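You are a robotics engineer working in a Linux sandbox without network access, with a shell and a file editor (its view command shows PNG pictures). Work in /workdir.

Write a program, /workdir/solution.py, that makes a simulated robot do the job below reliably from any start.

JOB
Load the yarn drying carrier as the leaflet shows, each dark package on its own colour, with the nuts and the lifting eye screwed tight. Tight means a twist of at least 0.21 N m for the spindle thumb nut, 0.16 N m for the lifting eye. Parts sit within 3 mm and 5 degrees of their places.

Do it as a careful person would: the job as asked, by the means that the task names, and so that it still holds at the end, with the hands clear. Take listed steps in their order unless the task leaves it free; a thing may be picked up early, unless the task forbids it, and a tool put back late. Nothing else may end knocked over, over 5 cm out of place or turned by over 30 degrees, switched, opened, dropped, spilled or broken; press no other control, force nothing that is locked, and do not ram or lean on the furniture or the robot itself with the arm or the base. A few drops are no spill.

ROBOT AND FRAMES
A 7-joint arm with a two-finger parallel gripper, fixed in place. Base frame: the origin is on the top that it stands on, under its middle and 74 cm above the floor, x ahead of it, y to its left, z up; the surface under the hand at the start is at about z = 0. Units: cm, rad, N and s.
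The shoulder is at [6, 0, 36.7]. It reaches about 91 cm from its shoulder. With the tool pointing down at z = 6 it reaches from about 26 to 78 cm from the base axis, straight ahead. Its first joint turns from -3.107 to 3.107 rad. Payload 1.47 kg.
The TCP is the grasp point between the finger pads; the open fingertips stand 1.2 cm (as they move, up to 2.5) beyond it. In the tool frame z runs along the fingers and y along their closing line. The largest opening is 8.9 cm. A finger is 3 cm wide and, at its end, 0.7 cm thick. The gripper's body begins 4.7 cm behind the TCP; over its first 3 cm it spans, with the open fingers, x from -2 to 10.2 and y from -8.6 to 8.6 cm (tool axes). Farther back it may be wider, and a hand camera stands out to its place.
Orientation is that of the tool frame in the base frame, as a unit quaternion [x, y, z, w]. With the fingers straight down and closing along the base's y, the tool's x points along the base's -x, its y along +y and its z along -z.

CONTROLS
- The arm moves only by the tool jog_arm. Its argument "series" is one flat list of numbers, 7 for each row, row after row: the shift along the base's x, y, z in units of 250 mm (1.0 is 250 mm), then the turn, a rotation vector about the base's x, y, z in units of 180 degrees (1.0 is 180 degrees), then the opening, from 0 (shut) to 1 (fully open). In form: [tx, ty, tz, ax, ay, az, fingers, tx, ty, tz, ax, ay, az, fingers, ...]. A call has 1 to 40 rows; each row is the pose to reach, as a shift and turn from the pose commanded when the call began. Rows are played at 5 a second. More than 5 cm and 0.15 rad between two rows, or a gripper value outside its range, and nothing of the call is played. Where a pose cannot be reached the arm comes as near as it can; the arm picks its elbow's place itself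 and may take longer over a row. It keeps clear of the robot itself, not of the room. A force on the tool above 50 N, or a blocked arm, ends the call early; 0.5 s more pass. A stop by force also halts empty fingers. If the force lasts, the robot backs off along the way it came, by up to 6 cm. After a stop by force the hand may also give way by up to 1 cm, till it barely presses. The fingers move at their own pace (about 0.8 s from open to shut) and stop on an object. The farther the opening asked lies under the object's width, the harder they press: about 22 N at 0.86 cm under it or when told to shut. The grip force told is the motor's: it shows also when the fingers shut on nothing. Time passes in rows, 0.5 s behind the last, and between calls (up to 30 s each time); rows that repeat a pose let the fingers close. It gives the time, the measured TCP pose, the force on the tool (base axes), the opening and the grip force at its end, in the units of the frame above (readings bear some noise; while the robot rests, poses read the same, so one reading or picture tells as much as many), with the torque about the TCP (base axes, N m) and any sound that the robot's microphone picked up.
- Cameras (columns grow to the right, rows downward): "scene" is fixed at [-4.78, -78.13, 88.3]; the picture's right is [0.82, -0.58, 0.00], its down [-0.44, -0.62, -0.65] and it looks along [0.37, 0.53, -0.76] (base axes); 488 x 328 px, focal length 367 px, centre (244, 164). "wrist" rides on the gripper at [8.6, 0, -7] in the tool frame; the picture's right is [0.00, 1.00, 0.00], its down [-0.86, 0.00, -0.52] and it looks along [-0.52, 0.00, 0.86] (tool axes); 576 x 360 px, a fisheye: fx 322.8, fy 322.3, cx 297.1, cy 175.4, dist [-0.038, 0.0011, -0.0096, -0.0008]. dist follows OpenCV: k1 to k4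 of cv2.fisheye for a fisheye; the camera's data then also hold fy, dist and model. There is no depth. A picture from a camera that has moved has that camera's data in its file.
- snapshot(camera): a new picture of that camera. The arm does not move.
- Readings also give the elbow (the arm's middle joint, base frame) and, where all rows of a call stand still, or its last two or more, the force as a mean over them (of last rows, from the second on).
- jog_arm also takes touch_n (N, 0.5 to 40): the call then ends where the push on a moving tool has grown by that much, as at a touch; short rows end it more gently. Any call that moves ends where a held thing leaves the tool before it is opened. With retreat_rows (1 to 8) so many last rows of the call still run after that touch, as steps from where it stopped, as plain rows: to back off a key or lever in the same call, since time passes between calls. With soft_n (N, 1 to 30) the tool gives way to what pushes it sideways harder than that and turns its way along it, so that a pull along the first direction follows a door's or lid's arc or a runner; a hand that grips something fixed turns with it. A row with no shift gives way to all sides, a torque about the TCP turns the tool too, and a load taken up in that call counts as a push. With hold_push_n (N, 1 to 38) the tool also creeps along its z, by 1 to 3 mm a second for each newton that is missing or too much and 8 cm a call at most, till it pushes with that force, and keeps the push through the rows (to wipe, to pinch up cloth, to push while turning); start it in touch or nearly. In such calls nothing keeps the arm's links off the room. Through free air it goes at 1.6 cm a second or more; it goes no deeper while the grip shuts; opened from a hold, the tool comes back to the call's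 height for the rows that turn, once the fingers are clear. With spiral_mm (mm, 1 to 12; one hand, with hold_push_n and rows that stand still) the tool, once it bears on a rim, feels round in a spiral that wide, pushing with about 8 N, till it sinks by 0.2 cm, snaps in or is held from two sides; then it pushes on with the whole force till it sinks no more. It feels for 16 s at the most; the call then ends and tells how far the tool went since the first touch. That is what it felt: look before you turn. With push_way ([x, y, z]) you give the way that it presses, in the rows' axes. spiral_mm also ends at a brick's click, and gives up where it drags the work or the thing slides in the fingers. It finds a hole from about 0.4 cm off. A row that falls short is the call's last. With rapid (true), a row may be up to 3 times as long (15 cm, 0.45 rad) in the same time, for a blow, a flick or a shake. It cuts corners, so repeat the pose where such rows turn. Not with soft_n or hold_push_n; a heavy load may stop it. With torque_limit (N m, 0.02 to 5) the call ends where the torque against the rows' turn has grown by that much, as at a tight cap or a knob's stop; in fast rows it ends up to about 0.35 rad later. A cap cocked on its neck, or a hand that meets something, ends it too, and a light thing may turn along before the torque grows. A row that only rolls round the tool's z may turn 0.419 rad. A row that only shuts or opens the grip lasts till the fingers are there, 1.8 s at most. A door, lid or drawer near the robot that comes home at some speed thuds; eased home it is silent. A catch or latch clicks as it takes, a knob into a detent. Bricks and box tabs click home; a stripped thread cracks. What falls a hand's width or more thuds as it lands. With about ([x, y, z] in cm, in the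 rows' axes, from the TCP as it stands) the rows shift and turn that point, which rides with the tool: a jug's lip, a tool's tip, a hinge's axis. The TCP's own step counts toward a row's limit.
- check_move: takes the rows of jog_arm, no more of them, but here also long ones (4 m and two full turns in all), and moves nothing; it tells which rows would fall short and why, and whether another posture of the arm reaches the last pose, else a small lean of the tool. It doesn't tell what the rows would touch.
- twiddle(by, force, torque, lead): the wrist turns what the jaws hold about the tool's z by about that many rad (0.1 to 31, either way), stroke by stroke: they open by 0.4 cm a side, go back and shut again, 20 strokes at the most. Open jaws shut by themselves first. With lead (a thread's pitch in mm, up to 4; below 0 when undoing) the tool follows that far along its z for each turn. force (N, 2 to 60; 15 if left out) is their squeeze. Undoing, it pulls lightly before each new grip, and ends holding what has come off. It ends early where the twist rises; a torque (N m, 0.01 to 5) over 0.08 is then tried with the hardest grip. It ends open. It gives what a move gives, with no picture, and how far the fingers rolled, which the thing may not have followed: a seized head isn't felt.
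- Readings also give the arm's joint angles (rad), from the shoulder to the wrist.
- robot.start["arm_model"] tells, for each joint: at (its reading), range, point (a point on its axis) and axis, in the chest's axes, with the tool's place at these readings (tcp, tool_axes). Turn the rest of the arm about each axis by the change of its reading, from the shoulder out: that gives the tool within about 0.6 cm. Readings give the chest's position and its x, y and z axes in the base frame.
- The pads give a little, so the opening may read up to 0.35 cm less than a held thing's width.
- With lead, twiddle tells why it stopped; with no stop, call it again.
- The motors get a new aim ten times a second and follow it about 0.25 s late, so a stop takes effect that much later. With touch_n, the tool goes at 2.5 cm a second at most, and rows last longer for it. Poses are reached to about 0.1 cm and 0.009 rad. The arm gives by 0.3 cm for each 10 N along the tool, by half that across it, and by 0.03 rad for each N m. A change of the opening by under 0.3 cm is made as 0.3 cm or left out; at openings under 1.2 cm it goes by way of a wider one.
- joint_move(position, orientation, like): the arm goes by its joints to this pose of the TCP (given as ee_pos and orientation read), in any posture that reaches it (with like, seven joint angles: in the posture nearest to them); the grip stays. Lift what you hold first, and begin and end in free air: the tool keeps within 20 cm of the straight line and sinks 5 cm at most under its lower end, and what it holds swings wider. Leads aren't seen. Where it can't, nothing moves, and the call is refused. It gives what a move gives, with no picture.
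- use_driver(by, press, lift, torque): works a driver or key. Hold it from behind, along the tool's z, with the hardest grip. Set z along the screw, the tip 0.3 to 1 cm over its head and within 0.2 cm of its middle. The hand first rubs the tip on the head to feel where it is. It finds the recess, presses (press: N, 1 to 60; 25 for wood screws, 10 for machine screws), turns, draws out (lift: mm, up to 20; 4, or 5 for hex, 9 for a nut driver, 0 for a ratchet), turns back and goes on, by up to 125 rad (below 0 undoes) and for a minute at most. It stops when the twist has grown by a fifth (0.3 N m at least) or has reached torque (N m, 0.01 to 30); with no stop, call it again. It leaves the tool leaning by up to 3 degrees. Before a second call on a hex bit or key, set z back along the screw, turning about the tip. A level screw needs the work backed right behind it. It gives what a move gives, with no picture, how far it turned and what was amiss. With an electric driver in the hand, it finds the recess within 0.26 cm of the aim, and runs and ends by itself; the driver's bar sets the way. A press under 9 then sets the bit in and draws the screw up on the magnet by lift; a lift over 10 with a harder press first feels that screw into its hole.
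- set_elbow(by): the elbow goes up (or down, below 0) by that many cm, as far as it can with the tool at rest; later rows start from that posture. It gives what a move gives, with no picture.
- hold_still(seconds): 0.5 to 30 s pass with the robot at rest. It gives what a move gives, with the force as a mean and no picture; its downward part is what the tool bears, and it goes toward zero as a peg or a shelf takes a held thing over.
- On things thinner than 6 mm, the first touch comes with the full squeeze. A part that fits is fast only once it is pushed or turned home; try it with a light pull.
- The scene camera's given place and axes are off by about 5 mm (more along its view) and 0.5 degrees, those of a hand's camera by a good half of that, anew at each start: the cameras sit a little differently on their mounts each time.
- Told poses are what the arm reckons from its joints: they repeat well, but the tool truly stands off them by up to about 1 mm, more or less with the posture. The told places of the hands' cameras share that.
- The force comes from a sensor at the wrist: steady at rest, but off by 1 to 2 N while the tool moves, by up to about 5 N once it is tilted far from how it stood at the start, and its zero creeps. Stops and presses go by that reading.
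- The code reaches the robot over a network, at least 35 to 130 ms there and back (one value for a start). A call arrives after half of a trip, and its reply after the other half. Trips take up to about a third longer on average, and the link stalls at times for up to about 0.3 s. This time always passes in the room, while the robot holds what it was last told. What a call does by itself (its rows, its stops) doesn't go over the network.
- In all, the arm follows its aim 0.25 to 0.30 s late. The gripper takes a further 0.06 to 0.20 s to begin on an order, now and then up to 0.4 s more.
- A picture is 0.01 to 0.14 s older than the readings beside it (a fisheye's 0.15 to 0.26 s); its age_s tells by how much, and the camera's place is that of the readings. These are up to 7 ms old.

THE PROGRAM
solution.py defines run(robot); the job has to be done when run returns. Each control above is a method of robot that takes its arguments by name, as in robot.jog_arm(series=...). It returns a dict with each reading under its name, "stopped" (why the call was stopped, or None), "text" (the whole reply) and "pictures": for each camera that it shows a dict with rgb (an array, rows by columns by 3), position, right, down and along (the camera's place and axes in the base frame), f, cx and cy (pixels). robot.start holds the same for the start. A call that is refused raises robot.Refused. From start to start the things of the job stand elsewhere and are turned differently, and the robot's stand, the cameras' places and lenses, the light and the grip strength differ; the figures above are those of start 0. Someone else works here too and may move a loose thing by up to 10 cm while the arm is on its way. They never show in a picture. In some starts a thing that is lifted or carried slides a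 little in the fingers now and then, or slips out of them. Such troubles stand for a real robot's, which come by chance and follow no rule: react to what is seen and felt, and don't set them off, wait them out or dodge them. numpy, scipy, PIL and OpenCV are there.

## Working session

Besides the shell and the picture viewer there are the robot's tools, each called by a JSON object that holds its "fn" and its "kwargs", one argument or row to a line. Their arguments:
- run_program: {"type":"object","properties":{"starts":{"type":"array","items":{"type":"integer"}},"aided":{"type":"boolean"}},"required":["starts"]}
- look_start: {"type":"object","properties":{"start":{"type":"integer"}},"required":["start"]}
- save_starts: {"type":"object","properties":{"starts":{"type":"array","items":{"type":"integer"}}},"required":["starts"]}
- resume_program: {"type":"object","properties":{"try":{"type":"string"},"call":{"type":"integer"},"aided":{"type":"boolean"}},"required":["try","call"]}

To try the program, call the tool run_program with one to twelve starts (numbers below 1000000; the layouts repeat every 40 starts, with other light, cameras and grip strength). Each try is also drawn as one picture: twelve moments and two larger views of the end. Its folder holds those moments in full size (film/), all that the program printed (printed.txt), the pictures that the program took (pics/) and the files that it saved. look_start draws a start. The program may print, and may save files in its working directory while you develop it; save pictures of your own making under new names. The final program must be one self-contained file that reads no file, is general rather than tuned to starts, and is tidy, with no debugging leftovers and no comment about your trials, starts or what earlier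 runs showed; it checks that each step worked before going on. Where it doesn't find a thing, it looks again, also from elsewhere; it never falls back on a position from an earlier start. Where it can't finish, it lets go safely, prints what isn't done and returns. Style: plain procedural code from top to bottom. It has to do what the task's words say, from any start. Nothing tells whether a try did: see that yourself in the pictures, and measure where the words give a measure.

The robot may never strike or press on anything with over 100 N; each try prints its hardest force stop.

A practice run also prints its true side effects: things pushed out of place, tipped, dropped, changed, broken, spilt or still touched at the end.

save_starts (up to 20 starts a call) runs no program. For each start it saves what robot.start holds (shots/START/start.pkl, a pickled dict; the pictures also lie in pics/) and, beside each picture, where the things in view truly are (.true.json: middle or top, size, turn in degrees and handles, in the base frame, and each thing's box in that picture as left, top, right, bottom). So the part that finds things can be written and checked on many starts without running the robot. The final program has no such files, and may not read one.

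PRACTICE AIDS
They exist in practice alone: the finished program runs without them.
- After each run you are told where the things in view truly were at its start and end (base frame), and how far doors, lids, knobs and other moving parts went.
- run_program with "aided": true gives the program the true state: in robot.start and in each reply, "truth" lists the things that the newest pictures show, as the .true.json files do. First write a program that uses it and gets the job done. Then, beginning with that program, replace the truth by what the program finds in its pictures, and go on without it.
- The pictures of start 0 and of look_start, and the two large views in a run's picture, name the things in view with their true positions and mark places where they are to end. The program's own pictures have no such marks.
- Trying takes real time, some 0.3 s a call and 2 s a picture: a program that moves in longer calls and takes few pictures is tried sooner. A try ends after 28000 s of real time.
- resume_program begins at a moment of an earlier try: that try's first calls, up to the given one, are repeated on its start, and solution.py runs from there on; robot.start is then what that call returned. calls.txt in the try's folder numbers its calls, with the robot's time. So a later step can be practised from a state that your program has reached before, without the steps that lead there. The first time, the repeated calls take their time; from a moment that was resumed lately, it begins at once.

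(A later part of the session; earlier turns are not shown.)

View /tmp/m0.png

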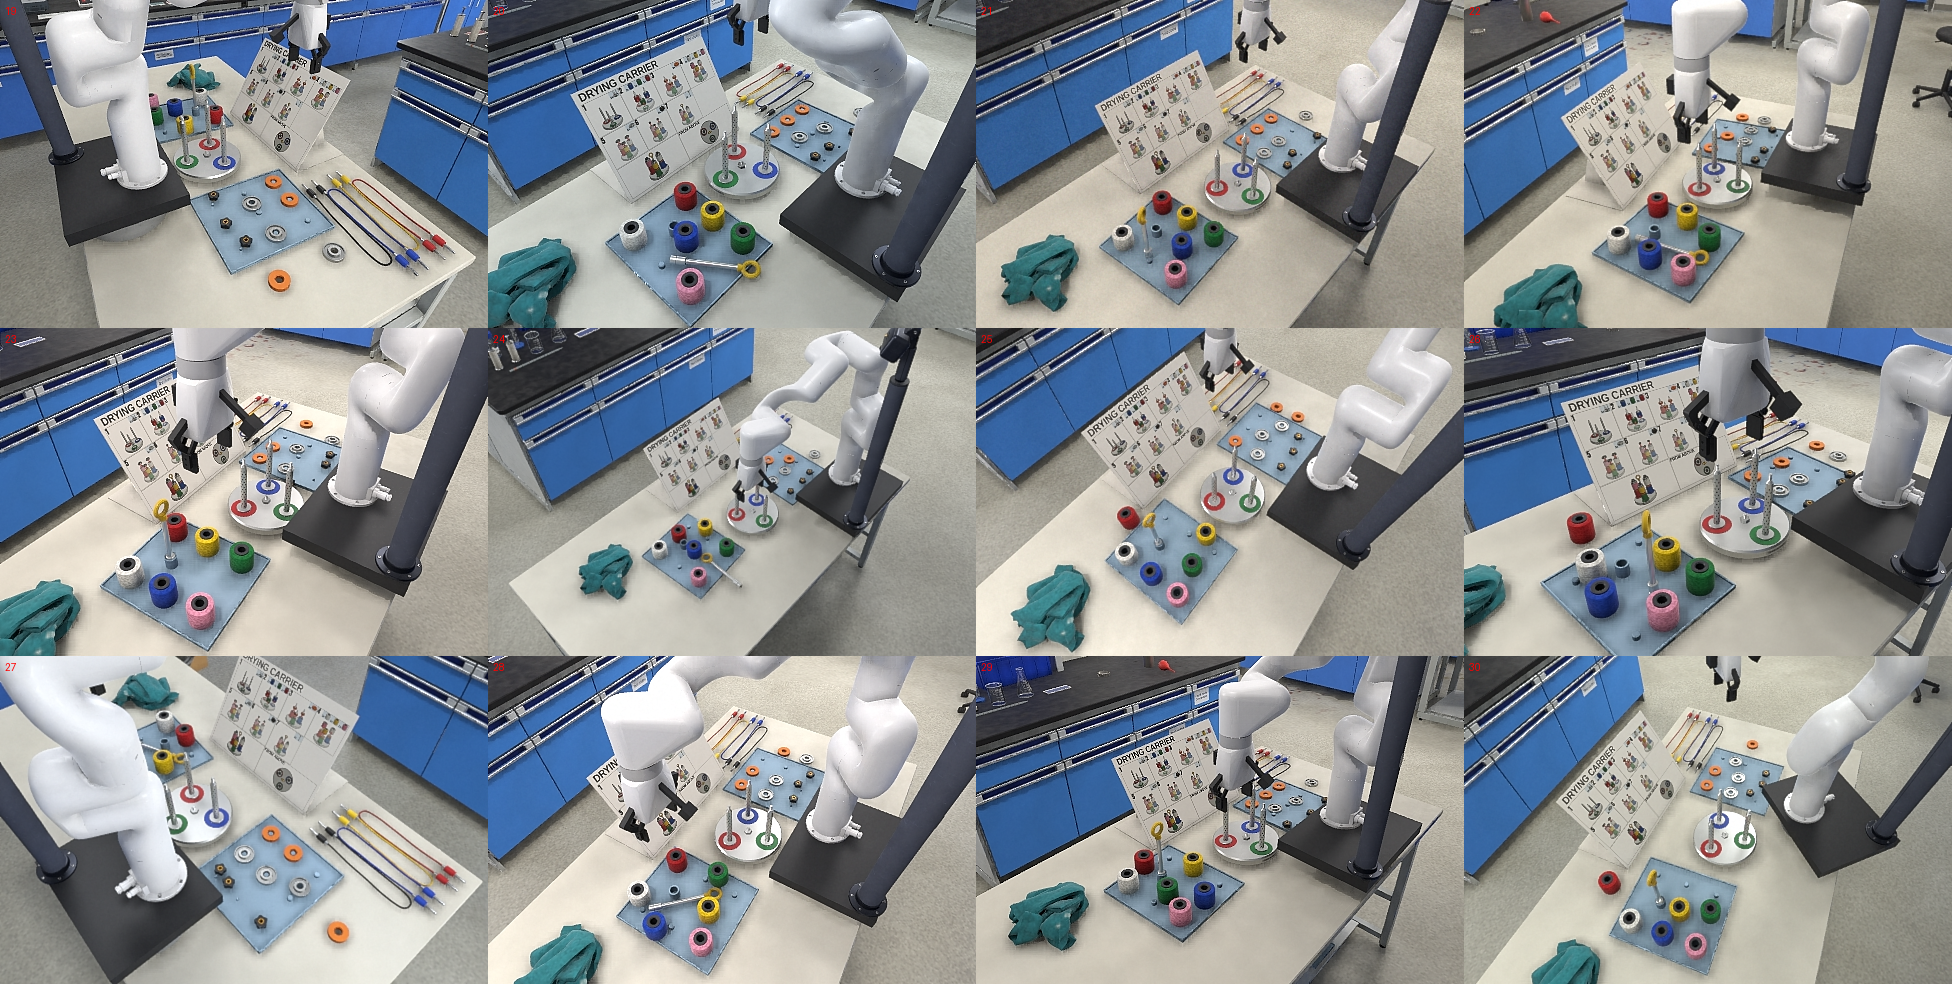

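View /tmp/m1.png

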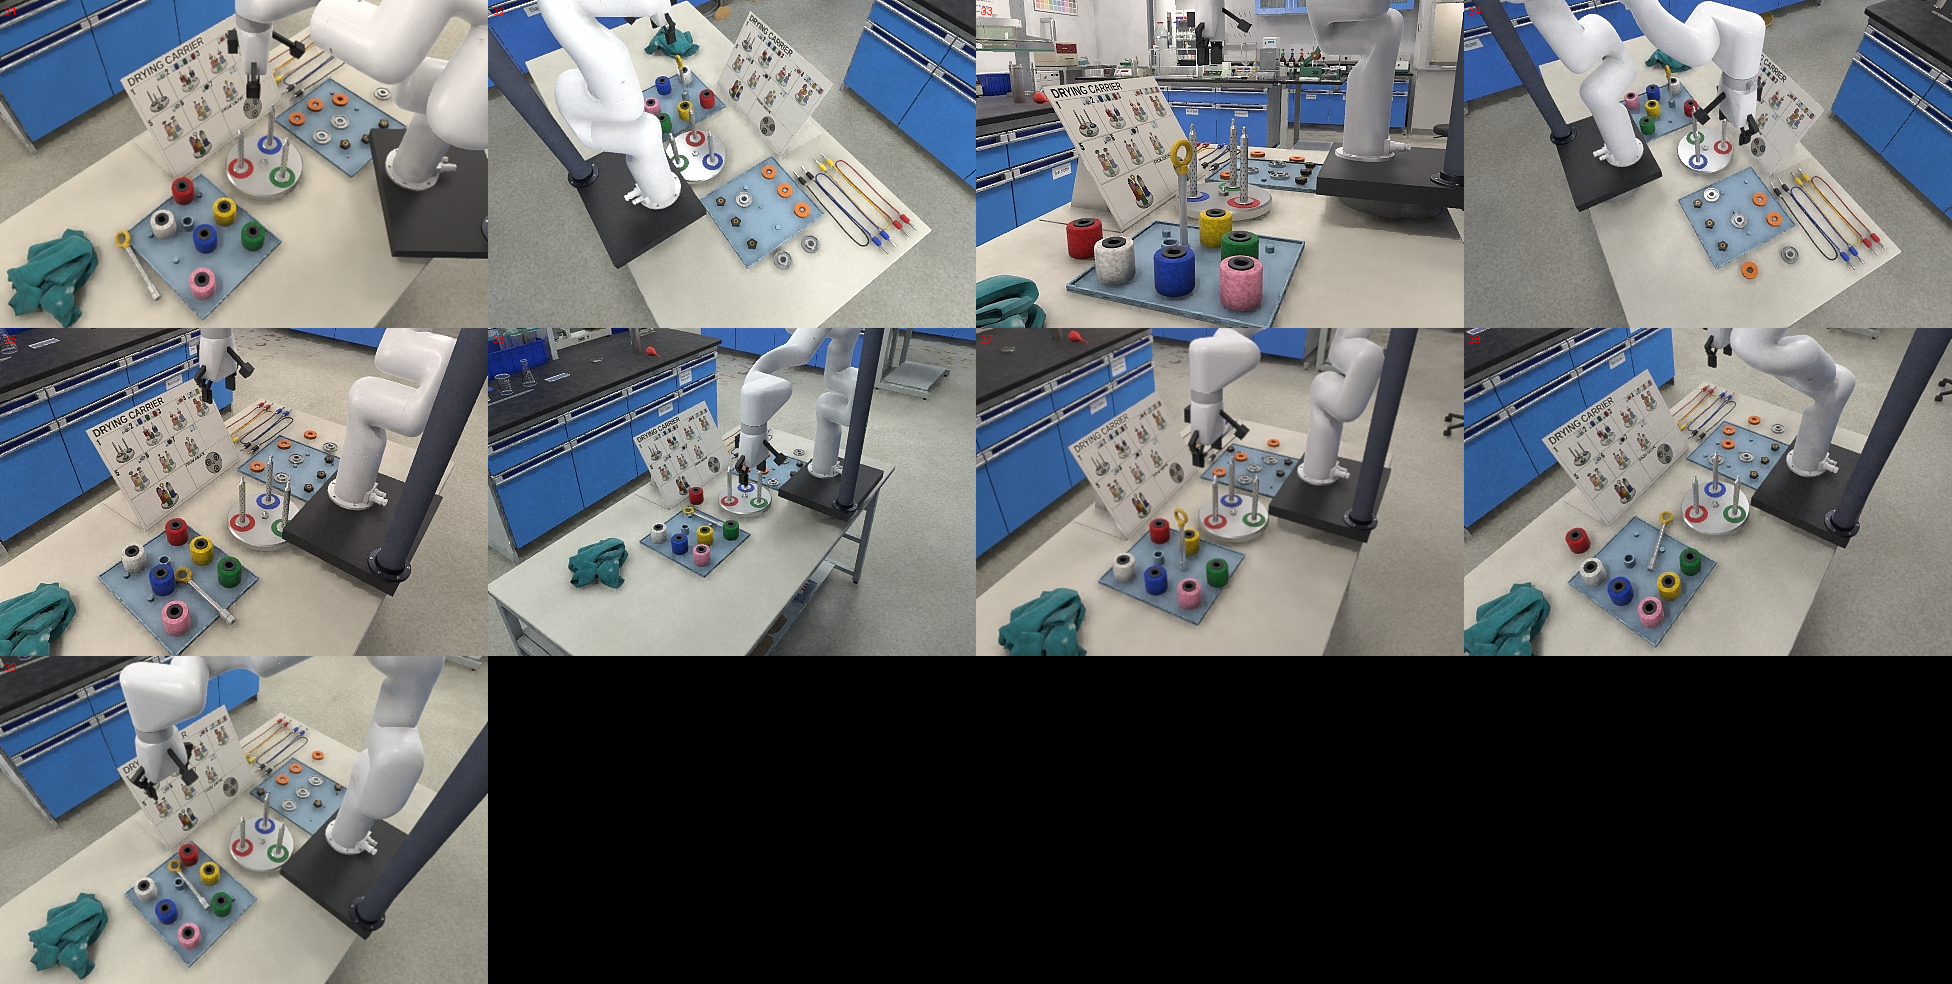

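```bash
mkdir -p /workdir/dev && cd /workdir && cat > dev/base.py <<'E'
import pickle, time
import numpy as np, cv2
from scipy.spatial.transform import Rotation as Rot
S={}
def tool_rot(yaw, tilt=0.0):
    """camera on the side opposite to heading yaw; tilt>0 lowers the camera side"""
    return Rot.from_euler('z',yaw)*Rot.from_euler('y',np.pi-tilt)
def note(r):
    S['r']=r; S['p']=np.array(r['ee_pos'],float); S['R']=Rot.from_quat(r['orientation']); return r
def move(robot,p=None,R=None,w=None,step=4.5,turn=0.14,hold=0,**kw):
    p0,R0=S['p'],S['R']
    p=p0 if p is None else np.array(p,float); R=R0 if R is None else R
    if w is not None: S['w']=w
    d=p-p0; rv=(R*R0.inv()).as_rotvec()
    n=max(1,int(np.ceil(max(np.linalg.norm(d)/step,np.linalg.norm(rv)/turn))))
    if n>40:
        move(robot,p0+d/2,Rot.from_rotvec(rv/2)*R0,None,step,turn,**kw)
        return move(robot,p,R,None,step,turn,hold,**kw)
    rows=[]
    for k in list(range(1,n+1))+[n]*hold:
        rows+=list(d*k/n/25)+list(rv*k/n/np.pi)+[min(1,max(0,S['w']/8.9))]
    r=note(robot.jog_arm(series=[float(x) for x in rows],**kw))
    print('move',np.round(p,2),'->',r['ee_pos'],'rot err %.3f'%(R*S['R'].inv()).magnitude(),'w',r['width'],r['gripper_force'],'F',r['wrist_force'],'T',r['wrist_torque'],'q',r['joint angles'],r['stopped'],'t',r['t'])
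    return r
LOG=[]
def snap(robot,cam='wrist'):
    r=robot.snapshot(camera=cam)
    LOG.append(dict(pic=r['pictures'][cam],p=S['p'],q=S['R'].as_quat(),cam=cam,truth=r.get('truth')))
    pickle.dump(LOG,open('log.pkl','wb'))
    return r
E
cat > dev/e1.py <<'E'
def run(robot):
    note(robot.start); S['w']=8.9
    t=time.time()
    r=move(robot,[30,0,38],tool_rot(0,0)); print(r['text'], r.keys(), time.time()-t)
    t=time.time(); r=snap(robot); print(r['text'],r.keys(), time.time()-t)
    move(robot,[38,-3,22],tool_rot(0,0.35)); snap(robot)
    move(robot,[30,0,34],tool_rot(0,0))
    move(robot,[28,12,28],tool_rot(0,-0.5)); snap(robot)
    move(robot,[26,2,14],tool_rot(0,-0.3)); snap(robot)
    move(robot,[30,2,30],tool_rot(0,-0.3))
    move(robot,[28,-17,30],tool_rot(0,-0.5)); snap(robot)
    move(robot,[27,-17,23],tool_rot(0,0)); snap(robot)
    move(robot,[30,-42,26],tool_rot(0,-0.5)); snap(robot)
    move(robot,[26,-42,6],tool_rot(0,0)); snap(robot)
    move(robot,[36,-42,6],tool_rot(0,0)); snap(robot); snap(robot,'scene')
    move(robot,[36,-42,26],tool_rot(0,0))
E
cat dev/base.py dev/e1.py > solution.py
```

```text
(no output)
```

{"fn": "run_program", "kwargs": {
  "starts": [0],
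  "aided": true
}}

```text
start 0: the program ran to its end; ended at 16 s after 22 calls; force stops 0; side effects: none; picture: runs/004_start0/film.png
truly, at the start (base frame, cm): drying carrier middle [26.8, -17.5, 9.2], turned -91.0 degrees; red yarn package middle [40.6, 11.7, 3.5], turned -114.0 degrees; pink yarn package middle [20.6, 22.6, 3.4], turned -96.0 degrees; package spacer middle [38.9, -62.6, 0.6], turned 130.0 degrees; top plate middle [30.0, -34.8, 1.1], turned -90.0 degrees; green yarn package middle [19.3, 10.8, 3.4], turned 83.0 degrees; yellow yarn package middle [27.9, 13.8, 3.4], turned 13.0 degrees; package spacer middle [39.5, -43.0, 1.1], turned -90.0 degrees; top plate middle [26.1, -41.8, 1.1], turned 0.0 degrees; blue yarn package middle [30.0, 21.6, 3.4], turned -96.0 degrees; white yarn package middle [39.5, 20.7, 3.4], turned -96.0 degrees; package spacer middle [39.5, -51.2, 1.1], turned -90.0 degrees; top plate middle [33.0, -52.6, 1.1], turned -1.0 degrees; spindle thumb nut middle [22.2, -32.8, 1.4], turned 139.0 degrees; spindle thumb nut middle [20.5, -43.0, 1.4], turned -90.0 degrees; spindle thumb nut middle [22.2, -48.8, 1.4], turned -30.0 degrees
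truly, at the end (base frame, cm): drying carrier middle [26.8, -17.5, 9.2], turned -91.0 degrees; red yarn package middle [40.6, 11.7, 3.5], turned -114.0 degrees; pink yarn package middle [20.6, 22.6, 3.4], turned -96.0 degrees; package spacer middle [38.9, -62.6, 0.6], turned 130.0 degrees; top plate middle [30.0, -34.8, 1.1], turned -90.0 degrees; green yarn package middle [19.3, 10.8, 3.4], turned 83.0 degrees; yellow yarn package middle [27.9, 13.8, 3.4], turned 13.0 degrees; package spacer middle [39.5, -43.0, 1.1], turned -90.0 degrees; top plate middle [26.1, -41.8, 1.1], turned 0.0 degrees; blue yarn package middle [30.0, 21.6, 3.4], turned -96.0 degrees; white yarn package middle [39.5, 20.7, 3.4], turned -96.0 degrees; package spacer middle [39.5, -51.2, 1.1], turned -90.0 degrees; top plate middle [33.0, -52.6, 1.1], turned -1.0 degrees; spindle thumb nut middle [22.2, -32.8, 1.4], turned 139.0 degrees; spindle thumb nut middle [20.5, -43.0, 1.4], turned -90.0 degrees; spindle thumb nut middle [22.2, -48.8, 1.4], turned -30.0 degrees
.468]
elbow: [-4.68, -22.5, 52.99]
joints allow a turn about the tool's z of: [4.538, -1.745]
chest position: [0.0, -0.01, 36.7]
chest axes: [[1.0, 0.0, 0.0], [0.0, 1.0, 0.0], [0.0, 0.0, 1.0]] dict_keys(['stopped', 'text', 't', 'ee_pos', 'orientation', 'wrist_force', 'wrist_torque', 'width', 'gripper_force', 'joint angles', 'elbow', "joints allow a turn about the tool's z of", 'chest position', 'chest axes', 'truth', 'pictures']) 1.4142045974731445
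taken dict_keys(['stopped', 'text', 'taken', 'truth', 'pictures']) 1.7514593601226807
move [38. -3. 22.] -> [37.97, -2.95, 21.89] rot err 0.013 w 8.88 0.0 F [0.2, -0.1, 0.4] T [0.01, 0.02, 0.0] q [0.888, -1.129, -1.173, 2.892, -1.321, 0.972, -2.386] None t 3.1
move [30.  0. 34.] -> [29.99, -0.01, 34.05] rot err 0.012 w 8.88 0.0 F [0.1, -0.3, 0.4] T [0.04, 0.02, -0.01] q [0.974, -1.171, -0.654, 2.642, -0.606, 1.571, -2.466] None t 4.6
move [28. 12. 28.] -> [27.98, 11.95, 27.95] rot err 0.008 w 8.88 0.0 F [0.2, -0.4, -0.2] T [0.06, 0.04, -0.02] q [1.463, -0.579, -1.021, 2.463, -0.197, 1.456, -2.442] None t 6.1
move [26.  2. 14.] -> [25.97, 2.06, 14.04] rot err 0.006 w 8.88 0.0 F [0.1, -0.3, 0.1] T [0.06, 0.01, -0.01] q [1.131, -0.62, -1.225, 2.882, -0.682, 0.976, -2.548] None t 7.5
move [30.  2. 30.] -> [30.04, 2.03, 29.97] rot err 0.007 w 8.88 0.1 F [0.1, 0.1, 0.0] T [-0.01, 0.02, 0.0] q [1.084, -0.822, -0.85, 2.539, -0.443, 1.525, -2.548] None t 8.9
move [ 28. -17.  30.] -> [27.98, -17.11, 30.01] rot err 0.009 w 8.88 0.1 F [0.3, -0.2, 0.0] T [0.05, 0.05, -0.01] q [1.028, -0.953, -1.182, 2.29, -0.735, 1.906, -2.878] None t 10.5
move [ 27. -17.  23.] -> [27.11, -16.89, 23.07] rot err 0.011 w 8.88 0.0 F [0.1, -0.3, 0.2] T [0.05, 0.02, -0.01] q [0.578, -1.389, -1.117, 2.751, -1.094, 1.571, -2.916] None t 12.0
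move [ 30. -42.  26.] -> [29.09, -34.57, 25.11] rot err 0.156 w 8.88 0.0 F [0.1, -0.2, 0.2] T [0.05, 0.01, -0.01] q [1.258, -1.824, -1.033, 2.014, -1.555, 2.503, -3.063] None t 13.7
move [ 26. -42.   6.] -> [29.02, -34.64, 24.94] rot err 0.348 w 8.88 0.1 F [0.0, 0.0, -0.1] T [0.03, -0.01, 0.0] q [1.257, -1.824, -1.038, 2.018, -1.56, 2.503, -3.065] None t 14.6
move [ 36. -42.   6.] -> [29.03, -34.61, 24.8] rot err 0.348 w 8.88 0.1 F [0.2, 0.0, -0.1] T [0.02, 0.03, 0.01] q [1.274, -1.859, -1.014, 2.016, -1.585, 2.536, -3.056] None t 15.4
move [ 36. -42.  26.] -> [29.05, -34.62, 24.65] rot err 0.348 w 8.88 0.0 F [0.2, 0.0, 0.1] T [0.03, 0.02, 0.01] q [1.285, -1.878, -1.004, 2.018, -1.6, 2.552, -3.058] None t 16.3
```

```bash
cd /workdir; ls runs/004_start0 runs/004_start0/pics; cat runs/004_start0/calls.txt | cut -c1-150 | head -30; head -30 runs/004_start0/printed.txt; tail -c 1500 runs/004_start0/printed.txt | head -0
cat > dev/mont.py <<'E'
import sys,pickle,numpy as np,cv2
def mont(ims,out,cols=2,s=1.6):
    ims=[cv2.resize(i,None,fx=s,fy=s,interpolation=cv2.INTER_CUBIC) for i in ims]
    h=max(i.shape[0] for i in ims); w=max(i.shape[1] for i in ims)
    rows=(len(ims)+cols-1)//cols
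    W=np.zeros((rows*h,cols*w,3),np.uint8)
    for k,i in enumerate(ims): W[(k//cols)*h:(k//cols)*h+i.shape[0],(k%cols)*w:(k%cols)*w+i.shape[1]]=i
    cv2.imwrite(out,W[:,:,::-1])
if __name__=='__main__':
    L=pickle.load(open(sys.argv[1]+'/log.pkl','rb'))
    idx=[int(x) for x in sys.argv[2].split(',')]
    mont([L[i]['pic']['rgb'] for i in idx],'/tmp/a.png',int(sys.argv[3]) if len(sys.argv)>3 else 2,float(sys.argv[4]) if len(sys.argv)>4 else 1.6)
E
python3 dev/mont.py runs/004_start0 1,2,3,4,5,6
```

```text
runs/004_start0:
calls.txt
film
film.png
log.pkl
pics
printed.txt
solution.py

runs/004_start0/pics:
000_scene.json
000_scene.png
000_wrist.json
000_wrist.png
002_wrist.json
002_wrist.png
004_wrist.json
004_wrist.png
008_wrist.json
008_wrist.png
010_wrist.json
010_wrist.png
013_wrist.json
013_wrist.png
016_wrist.json
016_wrist.png
018_wrist.json
018_wrist.png
020_wrist.json
020_wrist.png
022_wrist.json
022_wrist.png
023_scene.json
023_scene.png
1 1.5 s jog_arm
2 1.6 s snapshot
3 3.1 s jog_arm
4 3.2 s snapshot
5 4.6 s jog_arm
6 6.1 s jog_arm
7 6.1 s snapshot
8 7.5 s jog_arm
9 7.5 s snapshot
10 8.9 s jog_arm
11 10.5 s jog_arm
12 10.6 s snapshot
13 12.0 s jog_arm
14 12.0 s snapshot
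15 13.7 s jog_arm
16 13.8 s snapshot
17 14.6 s jog_arm
18 14.6 s snapshot
19 15.4 s jog_arm
20 15.5 s snapshot
21 15.5 s snapshot
22 16.3 s jog_arm
move [30.  0. 38.] -> [30.03, -0.03, 38.04] rot err 0.004 w 8.88 0.1 F [0.2, -0.1, 0.3] T [0.03, 0.03, 0.0] q [1.011, -1.136, -0.6, 2.522, -0.545, 1.66, -2.468] None t 1.5
t: 1.5
ee_pos: [30.03, -0.03, 38.04]
orientation: [0.0, 1.0, -0.001, 0.002]
wrist_force: [0.2, -0.1, 0.3]
wrist_torque: [0.03, 0.03, 0.0]
width: 8.88
gripper_force: 0.1
joint angles: [1.011, -1.136, -0.6, 2.522, -0.545, 1.66, -2.468]
elbow: [-4.68, -22.5, 52.99]
joints allow a turn about the tool's z of: [4.538, -1.745]
chest position: [0.0, -0.01, 36.7]
chest axes: [[1.0, 0.0, 0.0], [0.0, 1.0, 0.0], [0.0, 0.0, 1.0]] dict_keys(['stopped', 'text', 't', 'ee_pos', 'orientation', 'wrist_force', 'wrist_torque', 'width', 'gripper_force', 'joint angles', 'elbow', "joints allow a turn about the tool's z of", 'chest position', 'chest axes', 'truth', 'pictures']) 1.4142045974731445
taken dict_keys(['stopped', 'text', 'taken', 'truth', 'pictures']) 1.7514593601226807
move [38. -3. 22.] -> [37.97, -2.95, 21.89] rot err 0.013 w 8.88 0.0 F [0.2, -0.1, 0.4] T [0.01, 0.02, 0.0] q [0.888, -1.129, -1.173, 2.892, -1.321, 0.972, -2.386] None t 3.1
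move [30.  0. 34.] -> [29.99, -0.01, 34.05] rot err 0.012 w 8.88 0.0 F [0.1, -0.3, 0.4] T [0.04, 0.02, -0.01] q [0.974, -1.171, -0.654, 2.642, -0.606, 1.571, -2.466] None t 4.6
move [28. 12. 28.] -> [27.98, 11.95, 27.95] rot err 0.008 w 8.88 0.0 F [0.2, -0.4, -0.2] T [0.06, 0.04, -0.02] q [1.463, -0.579, -1.021, 2.463, -0.197, 1.456, -2.442] None t 6.1
move [26.  2. 14.] -> [25.97, 2.06, 14.04] rot err 0.006 w 8.88 0.0 F [0.1, -0.3, 0.1] T [0.06, 0.01, -0.01] q [1.131, -0.62, -1.225, 2.882, -0.682, 0.976, -2.548] None t 7.5
move [30.  2. 30.] -> [30.04, 2.03, 29.97] rot err 0.007 w 8.88 0.1 F [0.1, 0.1, 0.0] T [-0.01, 0.02, 0.0] q [1.084, -0.822, -0.85, 2.539, -0.443, 1.525, -2.548] None t 8.9
move [ 28. -17.  30.] -> [27.98, -17.11, 30.01] rot err 0.009 w 8.88 0.1 F [0.3, -0.2, 0.0] T [0.05, 0.05, -0.01] q [1.028, -0.953, -1.182, 2.29, -0.735, 1.906, -2.878] None t 10.5
move [ 27. -17.  23.] -> [27.11, -16.89, 23.07] rot err 0.011 w 8.88 0.0 F [0.1, -0.3, 0.2] T [0.05, 0.02, -0.01] q [0.578, -1.389, -1.117, 2.751, -1.094, 1.571, -2.916] None t 12.0
move [ 30. -42.  26.] -> [29.09, -34.57, 25.11] rot err 0.156 w 8.88 0.0 F [0.1, -0.2, 0.2] T [0.05, 0.01, -0.01] q [1.258, -1.824, -1.033, 2.014, -1.555, 2.503, -3.063] None t 13.7
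move [ 26. -42.   6.] -> [29.02, -34.64, 24.94] rot err 0.348 w 8.88 0.1 F [0.0, 0.0, -0.1] T [0.03, -0.01, 0.0] q [1.257, -1.824, -1.038, 2.018, -1.56, 2.503, -3.065] None t 14.6
move [ 36. -42.   6.] -> [29.03, -34.61, 24.8] rot err 0.348 w 8.88 0.1 F [0.2, 0.0, -0.1] T [0.02, 0.03, 0.01] q [1.274, -1.859, -1.014, 2.016, -1.585, 2.536, -3.056] None t 15.4
move [ 36. -42.  26.] -> [29.05, -34.62, 24.65] rot err 0.348 w 8.88 0.0 F [0.2, 0.0, 0.1] T [0.03, 0.02, 0.01] q [1.285, -1.878, -1.004, 2.018, -1.6, 2.552, -3.058] None t 16.3
```

View /tmp/a.png

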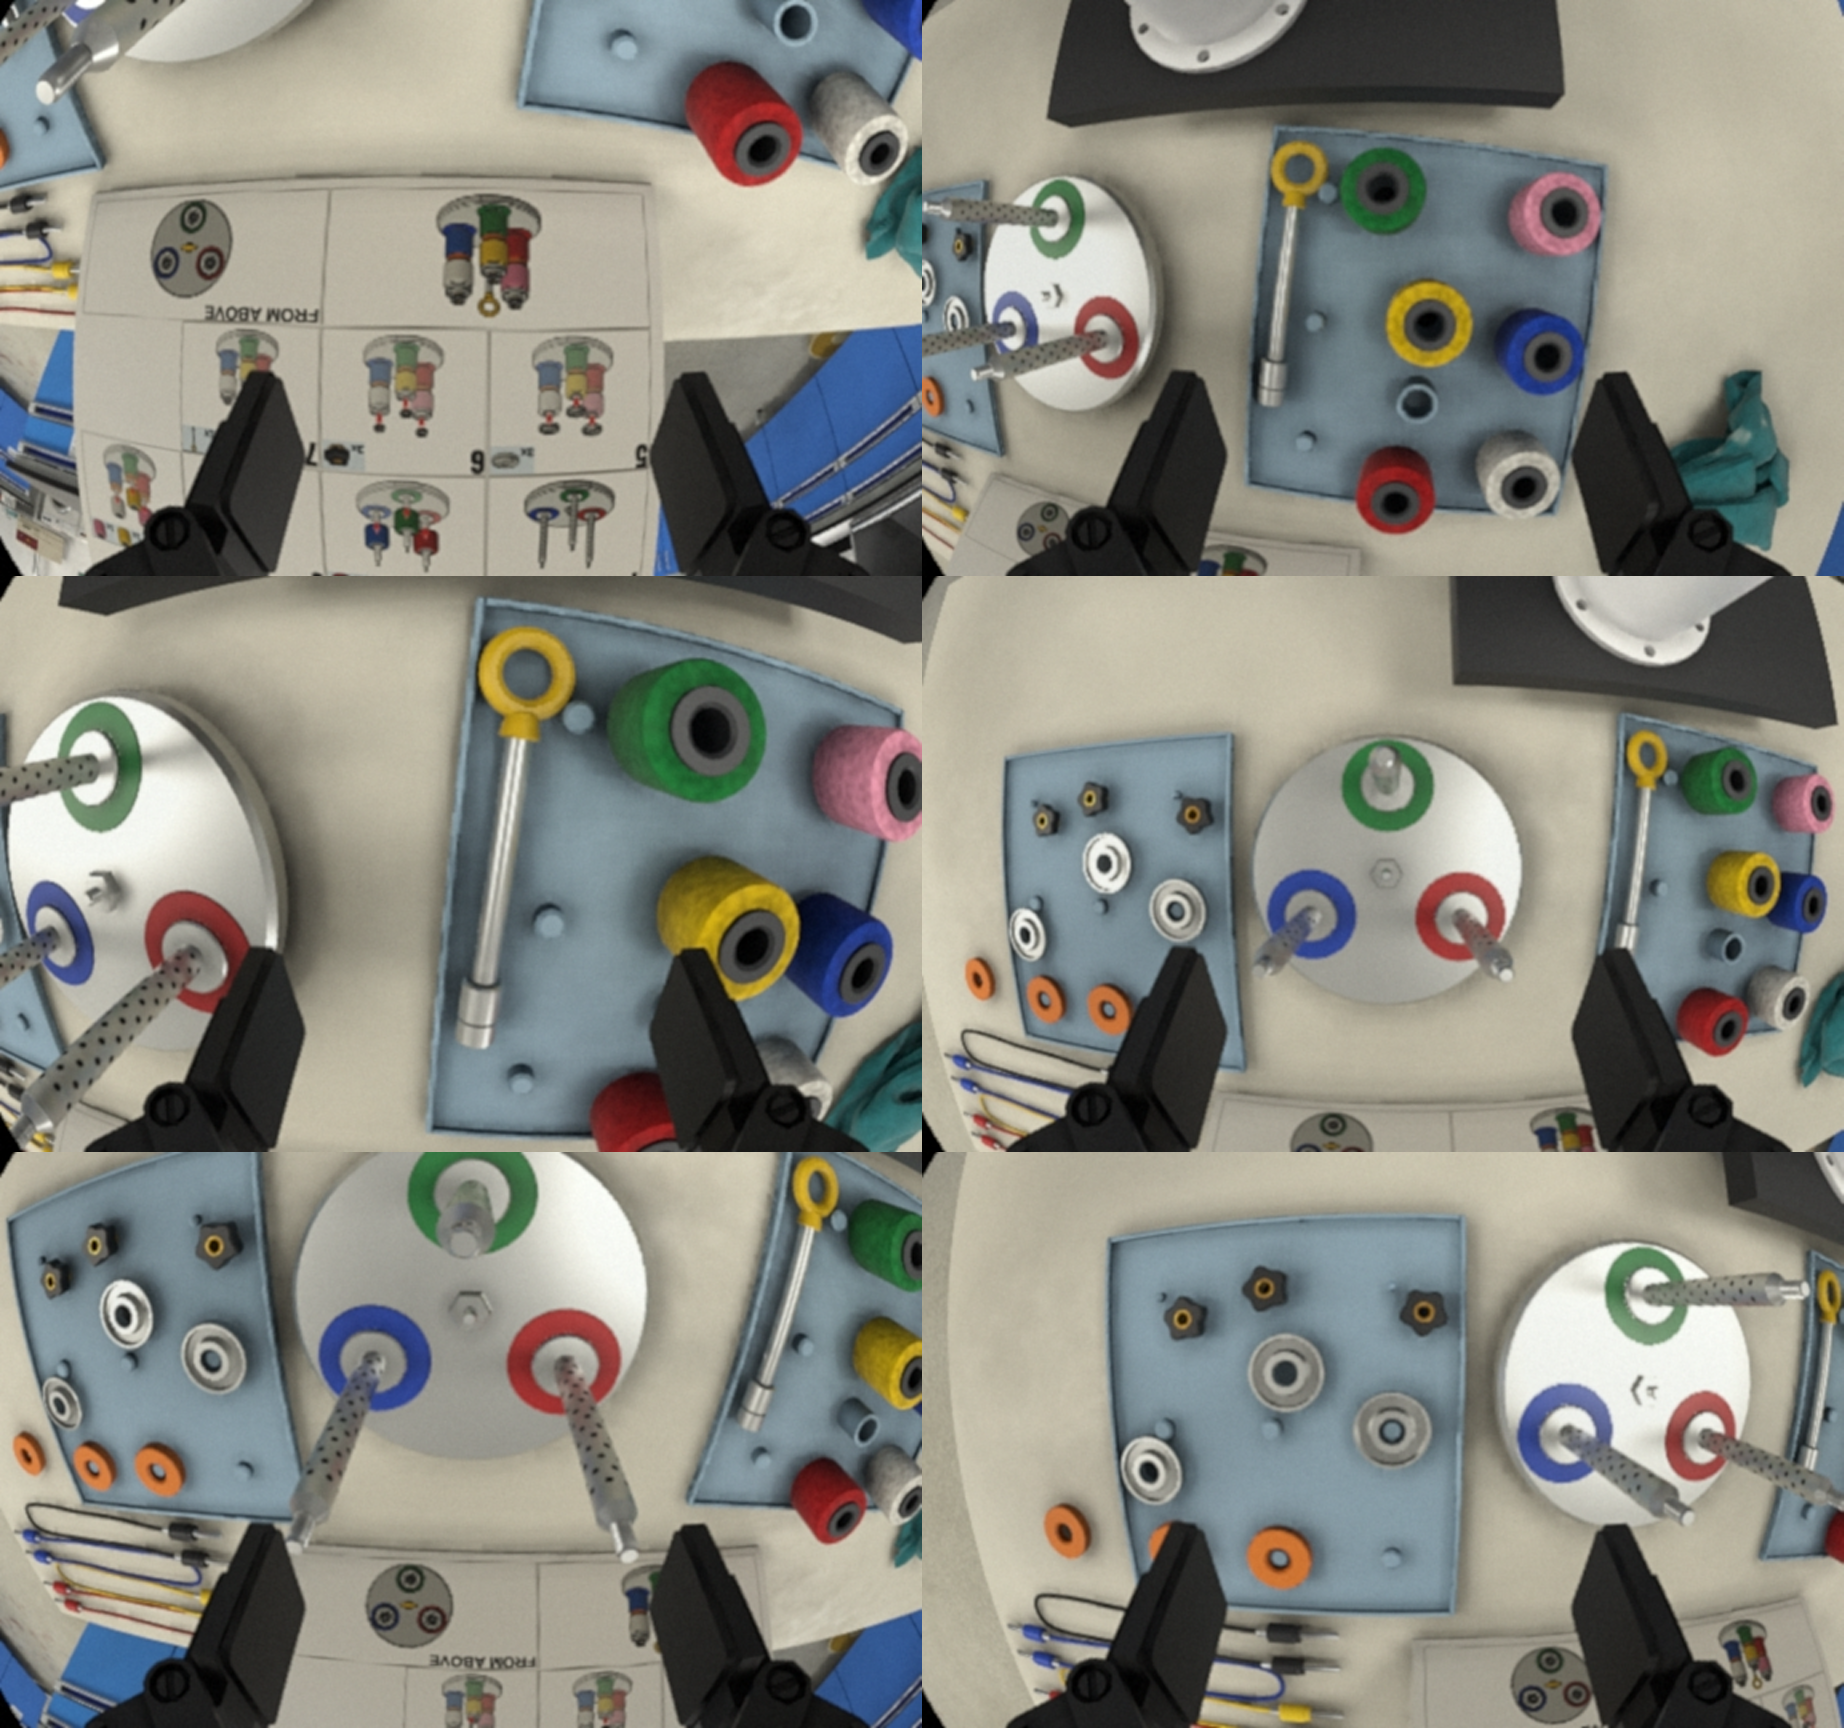

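```bash
cd /workdir; python3 -c "import matplotlib; print(matplotlib.__version__)"; python3 - <<'E'
import json,os,pickle,numpy as np,cv2
W=np.full((5*380,8*240,3),255,np.uint8)
col={'red':(0,0,255),'pink':(200,150,255),'green':(0,150,0),'yellow':(0,200,230),'blue':(255,0,0),'white':(180,180,180),'package':(0,120,255),'top':(100,100,100),'spindle':(0,0,0),'drying':(120,120,120),'lifting':(0,200,200)}
rr=[]
for i in range(40):
    p=f'/workdir/shots/{i}/pics/000_scene.true.json'
    if not os.path.exists(p): continue
    th=json.load(open(p))['things']
    ox,oy=(i%8)*240+40,(i//8)*380+190
    f=lambda x,y:(int(ox+x*2.2),int(oy-y*2.2))
    cv2.putText(W,str(i),(ox-30,oy-160),0,0.6,(0,0,0))
    cv2.circle(W,f(6,0),14,(0,0,0),-1); cv2.rectangle(W,f(-15,-15),f(15,15),(0,0,0))
    cv2.rectangle(W,(ox-40,oy-190),(ox+200,oy+190),(200,200,200))
    for t in th:
        cv2.circle(W,f(*t['centre'][:2]),int(t['size'][0]*1.1),col[t['name'].split()[0]],-1)
        rr.append((np.hypot(t['centre'][0]-6,t['centre'][1]),i,t['name'],t['centre']))
    for t in th:
        if t['tilt']>3: print(i,t)
    for t in json.load(open(p.replace('scene','wrist')))['things']:
        if 'eye' in t['name']: print(i,t['centre'],t['tilt'],t['yaw'],t['foot_top_z'])
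rr.sort()
print(*rr[:14],sep='\n'); print(*rr[-8:],sep='\n')
cv2.imwrite('/tmp/a.png',W)
m=pickle.load(open('shots/1/start.pkl','rb'))['arm_model']; print(m)
E
```

```text
7 {'name': 'white yarn package', 'centre': [41.5, 61.8, 3.7], 'size': [5.7, 5.7, 5.8], 'yaw': 17.0, 'tilt': 14, 'foot_top_z': [0.0, 7.4], 'box': [96, 255, 130, 296]}
7 {'name': 'spindle thumb nut', 'centre': [32.5, -12.1, 1.4], 'size': [3.1, 3.0, 1.7], 'yaw': -175.0, 'tilt': 180, 'foot_top_z': [0.5, 2.2], 'box': [300, 114, 310, 123]}
9 {'name': 'white yarn package', 'centre': [36.9, 25.1, 3.7], 'size': [5.7, 5.7, 5.8], 'yaw': 44.0, 'tilt': 81, 'foot_top_z': [0.0, 7.4], 'box': [205, 101, 223, 118]}
14 {'name': 'lifting eye', 'centre': [51.4, 21.4, 1.4], 'size': [4.5, 2.0, 20.0], 'yaw': 162.0, 'tilt': 90, 'foot_top_z': [-0.1, 2.9], 'box': [197, 234, 220, 319]}
14 [51.4, 21.4, 1.4] 90 162.0 [-0.1, 2.9]
19 {'name': 'pink yarn package', 'centre': [21.0, 49.3, 3.9], 'size': [5.7, 5.7, 5.8], 'yaw': 126.0, 'tilt': 8, 'foot_top_z': [0.5, 7.3], 'box': [149, 93, 160, 107]}
23 {'name': 'spindle thumb nut', 'centre': [25.3, -3.6, 1.8], 'size': [3.1, 3.0, 1.7], 'yaw': -7.0, 'tilt': 45, 'foot_top_z': [-0.3, 4.0]}
25 {'name': 'red yarn package', 'centre': [47.4, 45.5, 3.1], 'size': [5.7, 5.7, 5.8], 'yaw': -127.0, 'tilt': 10, 'foot_top_z': [-0.4, 6.7], 'box': [141, 178, 164, 202]}
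36 {'name': 'spindle thumb nut', 'centre': [21.9, -11.5, 1.5], 'size': [3.1, 3.0, 1.7], 'yaw': -26.0, 'tilt': 8, 'foot_top_z': [0.4, 2.6], 'box': [308, 134, 315, 140]}
(np.float64(12.519584657647393), 1, 'spindle thumb nut', [18.5, 0.7, 1.4])
(np.float64(14.17956275771577), 3, 'spindle thumb nut', [20.1, 1.5, 1.4])
(np.float64(14.406942770761603), 22, 'spindle thumb nut', [20.0, -3.4, 1.4])
(np.float64(14.50137924474772), 25, 'spindle thumb nut', [20.5, 0.2, 1.4])
(np.float64(14.527904184706067), 27, 'spindle thumb nut', [20.1, -3.5, 1.4])
(np.float64(14.807092894960848), 17, 'spindle thumb nut', [20.5, -3.0, 1.4])
(np.float64(14.807092894960848), 36, 'spindle thumb nut', [20.5, -3.0, 1.4])
(np.float64(14.807092894960848), 38, 'spindle thumb nut', [20.5, -3.0, 1.4])
(np.float64(15.063200191194433), 16, 'spindle thumb nut', [18.7, -8.1, 1.4])
(np.float64(15.163442880823604), 22, 'spindle thumb nut', [20.8, 3.3, 1.4])
(np.float64(15.273833834371775), 2, 'spindle thumb nut', [20.5, -4.8, 1.4])
(np.float64(15.273833834371775), 33, 'spindle thumb nut', [20.5, -4.8, 1.4])
(np.float64(15.273833834371775), 35, 'spindle thumb nut', [20.5, -4.8, 1.4])
(np.float64(15.368148880070105), 27, 'spindle thumb nut', [19.3, -7.7, 1.4])
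(np.float64(70.37762428499558), 4, 'white yarn package', [41.1, 61.0, 3.6])
(np.float64(70.71895078407202), 0, 'package spacer', [38.9, -62.6, 0.6])
(np.float64(71.27054089874721), 7, 'white yarn package', [41.5, 61.8, 3.7])
(np.float64(71.89172414123897), 24, 'pink yarn package', [17.9, 70.9, 3.4])
(np.float64(73.64950780555156), 15, 'blue yarn package', [72.9, 30.8, 3.4])
(np.float64(77.9171996416709), 15, 'pink yarn package', [71.5, 42.2, 3.4])
(np.float64(78.99430359209454), 24, 'white yarn package', [36.9, 72.7, 3.4])
(np.float64(82.967523766833), 15, 'white yarn package', [84.1, 28.0, 3.4])
{'at': [1.50919, -0.85818, -1.17618, 2.23367, -0.78732, 1.39644, -2.45969], 'range': [[-3.05433, 3.05433], [-2.02458, 2.05949], [-3.05433, 3.05433], [-0.05236, 3.15905], [-3.05433, 3.05433], [-1.65806, 3.10669], [-3.05433, 3.05433]], 'point': [[6.0, 0.0, 0.0], [6.0, 0.0, 0.0], [4.64, -22.13, 19.16], [9.55, -21.11, 20.69], [40.01, -3.64, 20.14], [40.01, -3.64, 20.14], [45.93, 1.14, 10.45]], 'axis': [[0.0, 0.0, 1.0], [-0.9981, 0.0616, 0.0], [-0.0466, -0.7552, 0.6539], [-0.3466, 0.6261, 0.6985], [0.7671, 0.6177, -0.173], [-0.6271, 0.779, 0.0009], [-0.0002, 0.0011, -1.0]], 'slides': [False, False, False, False, False, False, False], 'tcp': [45.93, 1.15, -4.53], 'tool_axes': [[-1.0, 0.0041, 0.0002], [0.0041, 1.0, 0.0011], [-0.0002, 0.0011, -1.0]]}Traceback (most recent call last):
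  File "<string>", line 1, in <module>
    import matplotlib; print(matplotlib.__version__)
    ^^^^^^^^^^^^^^^^^
ModuleNotFoundError: No module named 'matplotlib'
```

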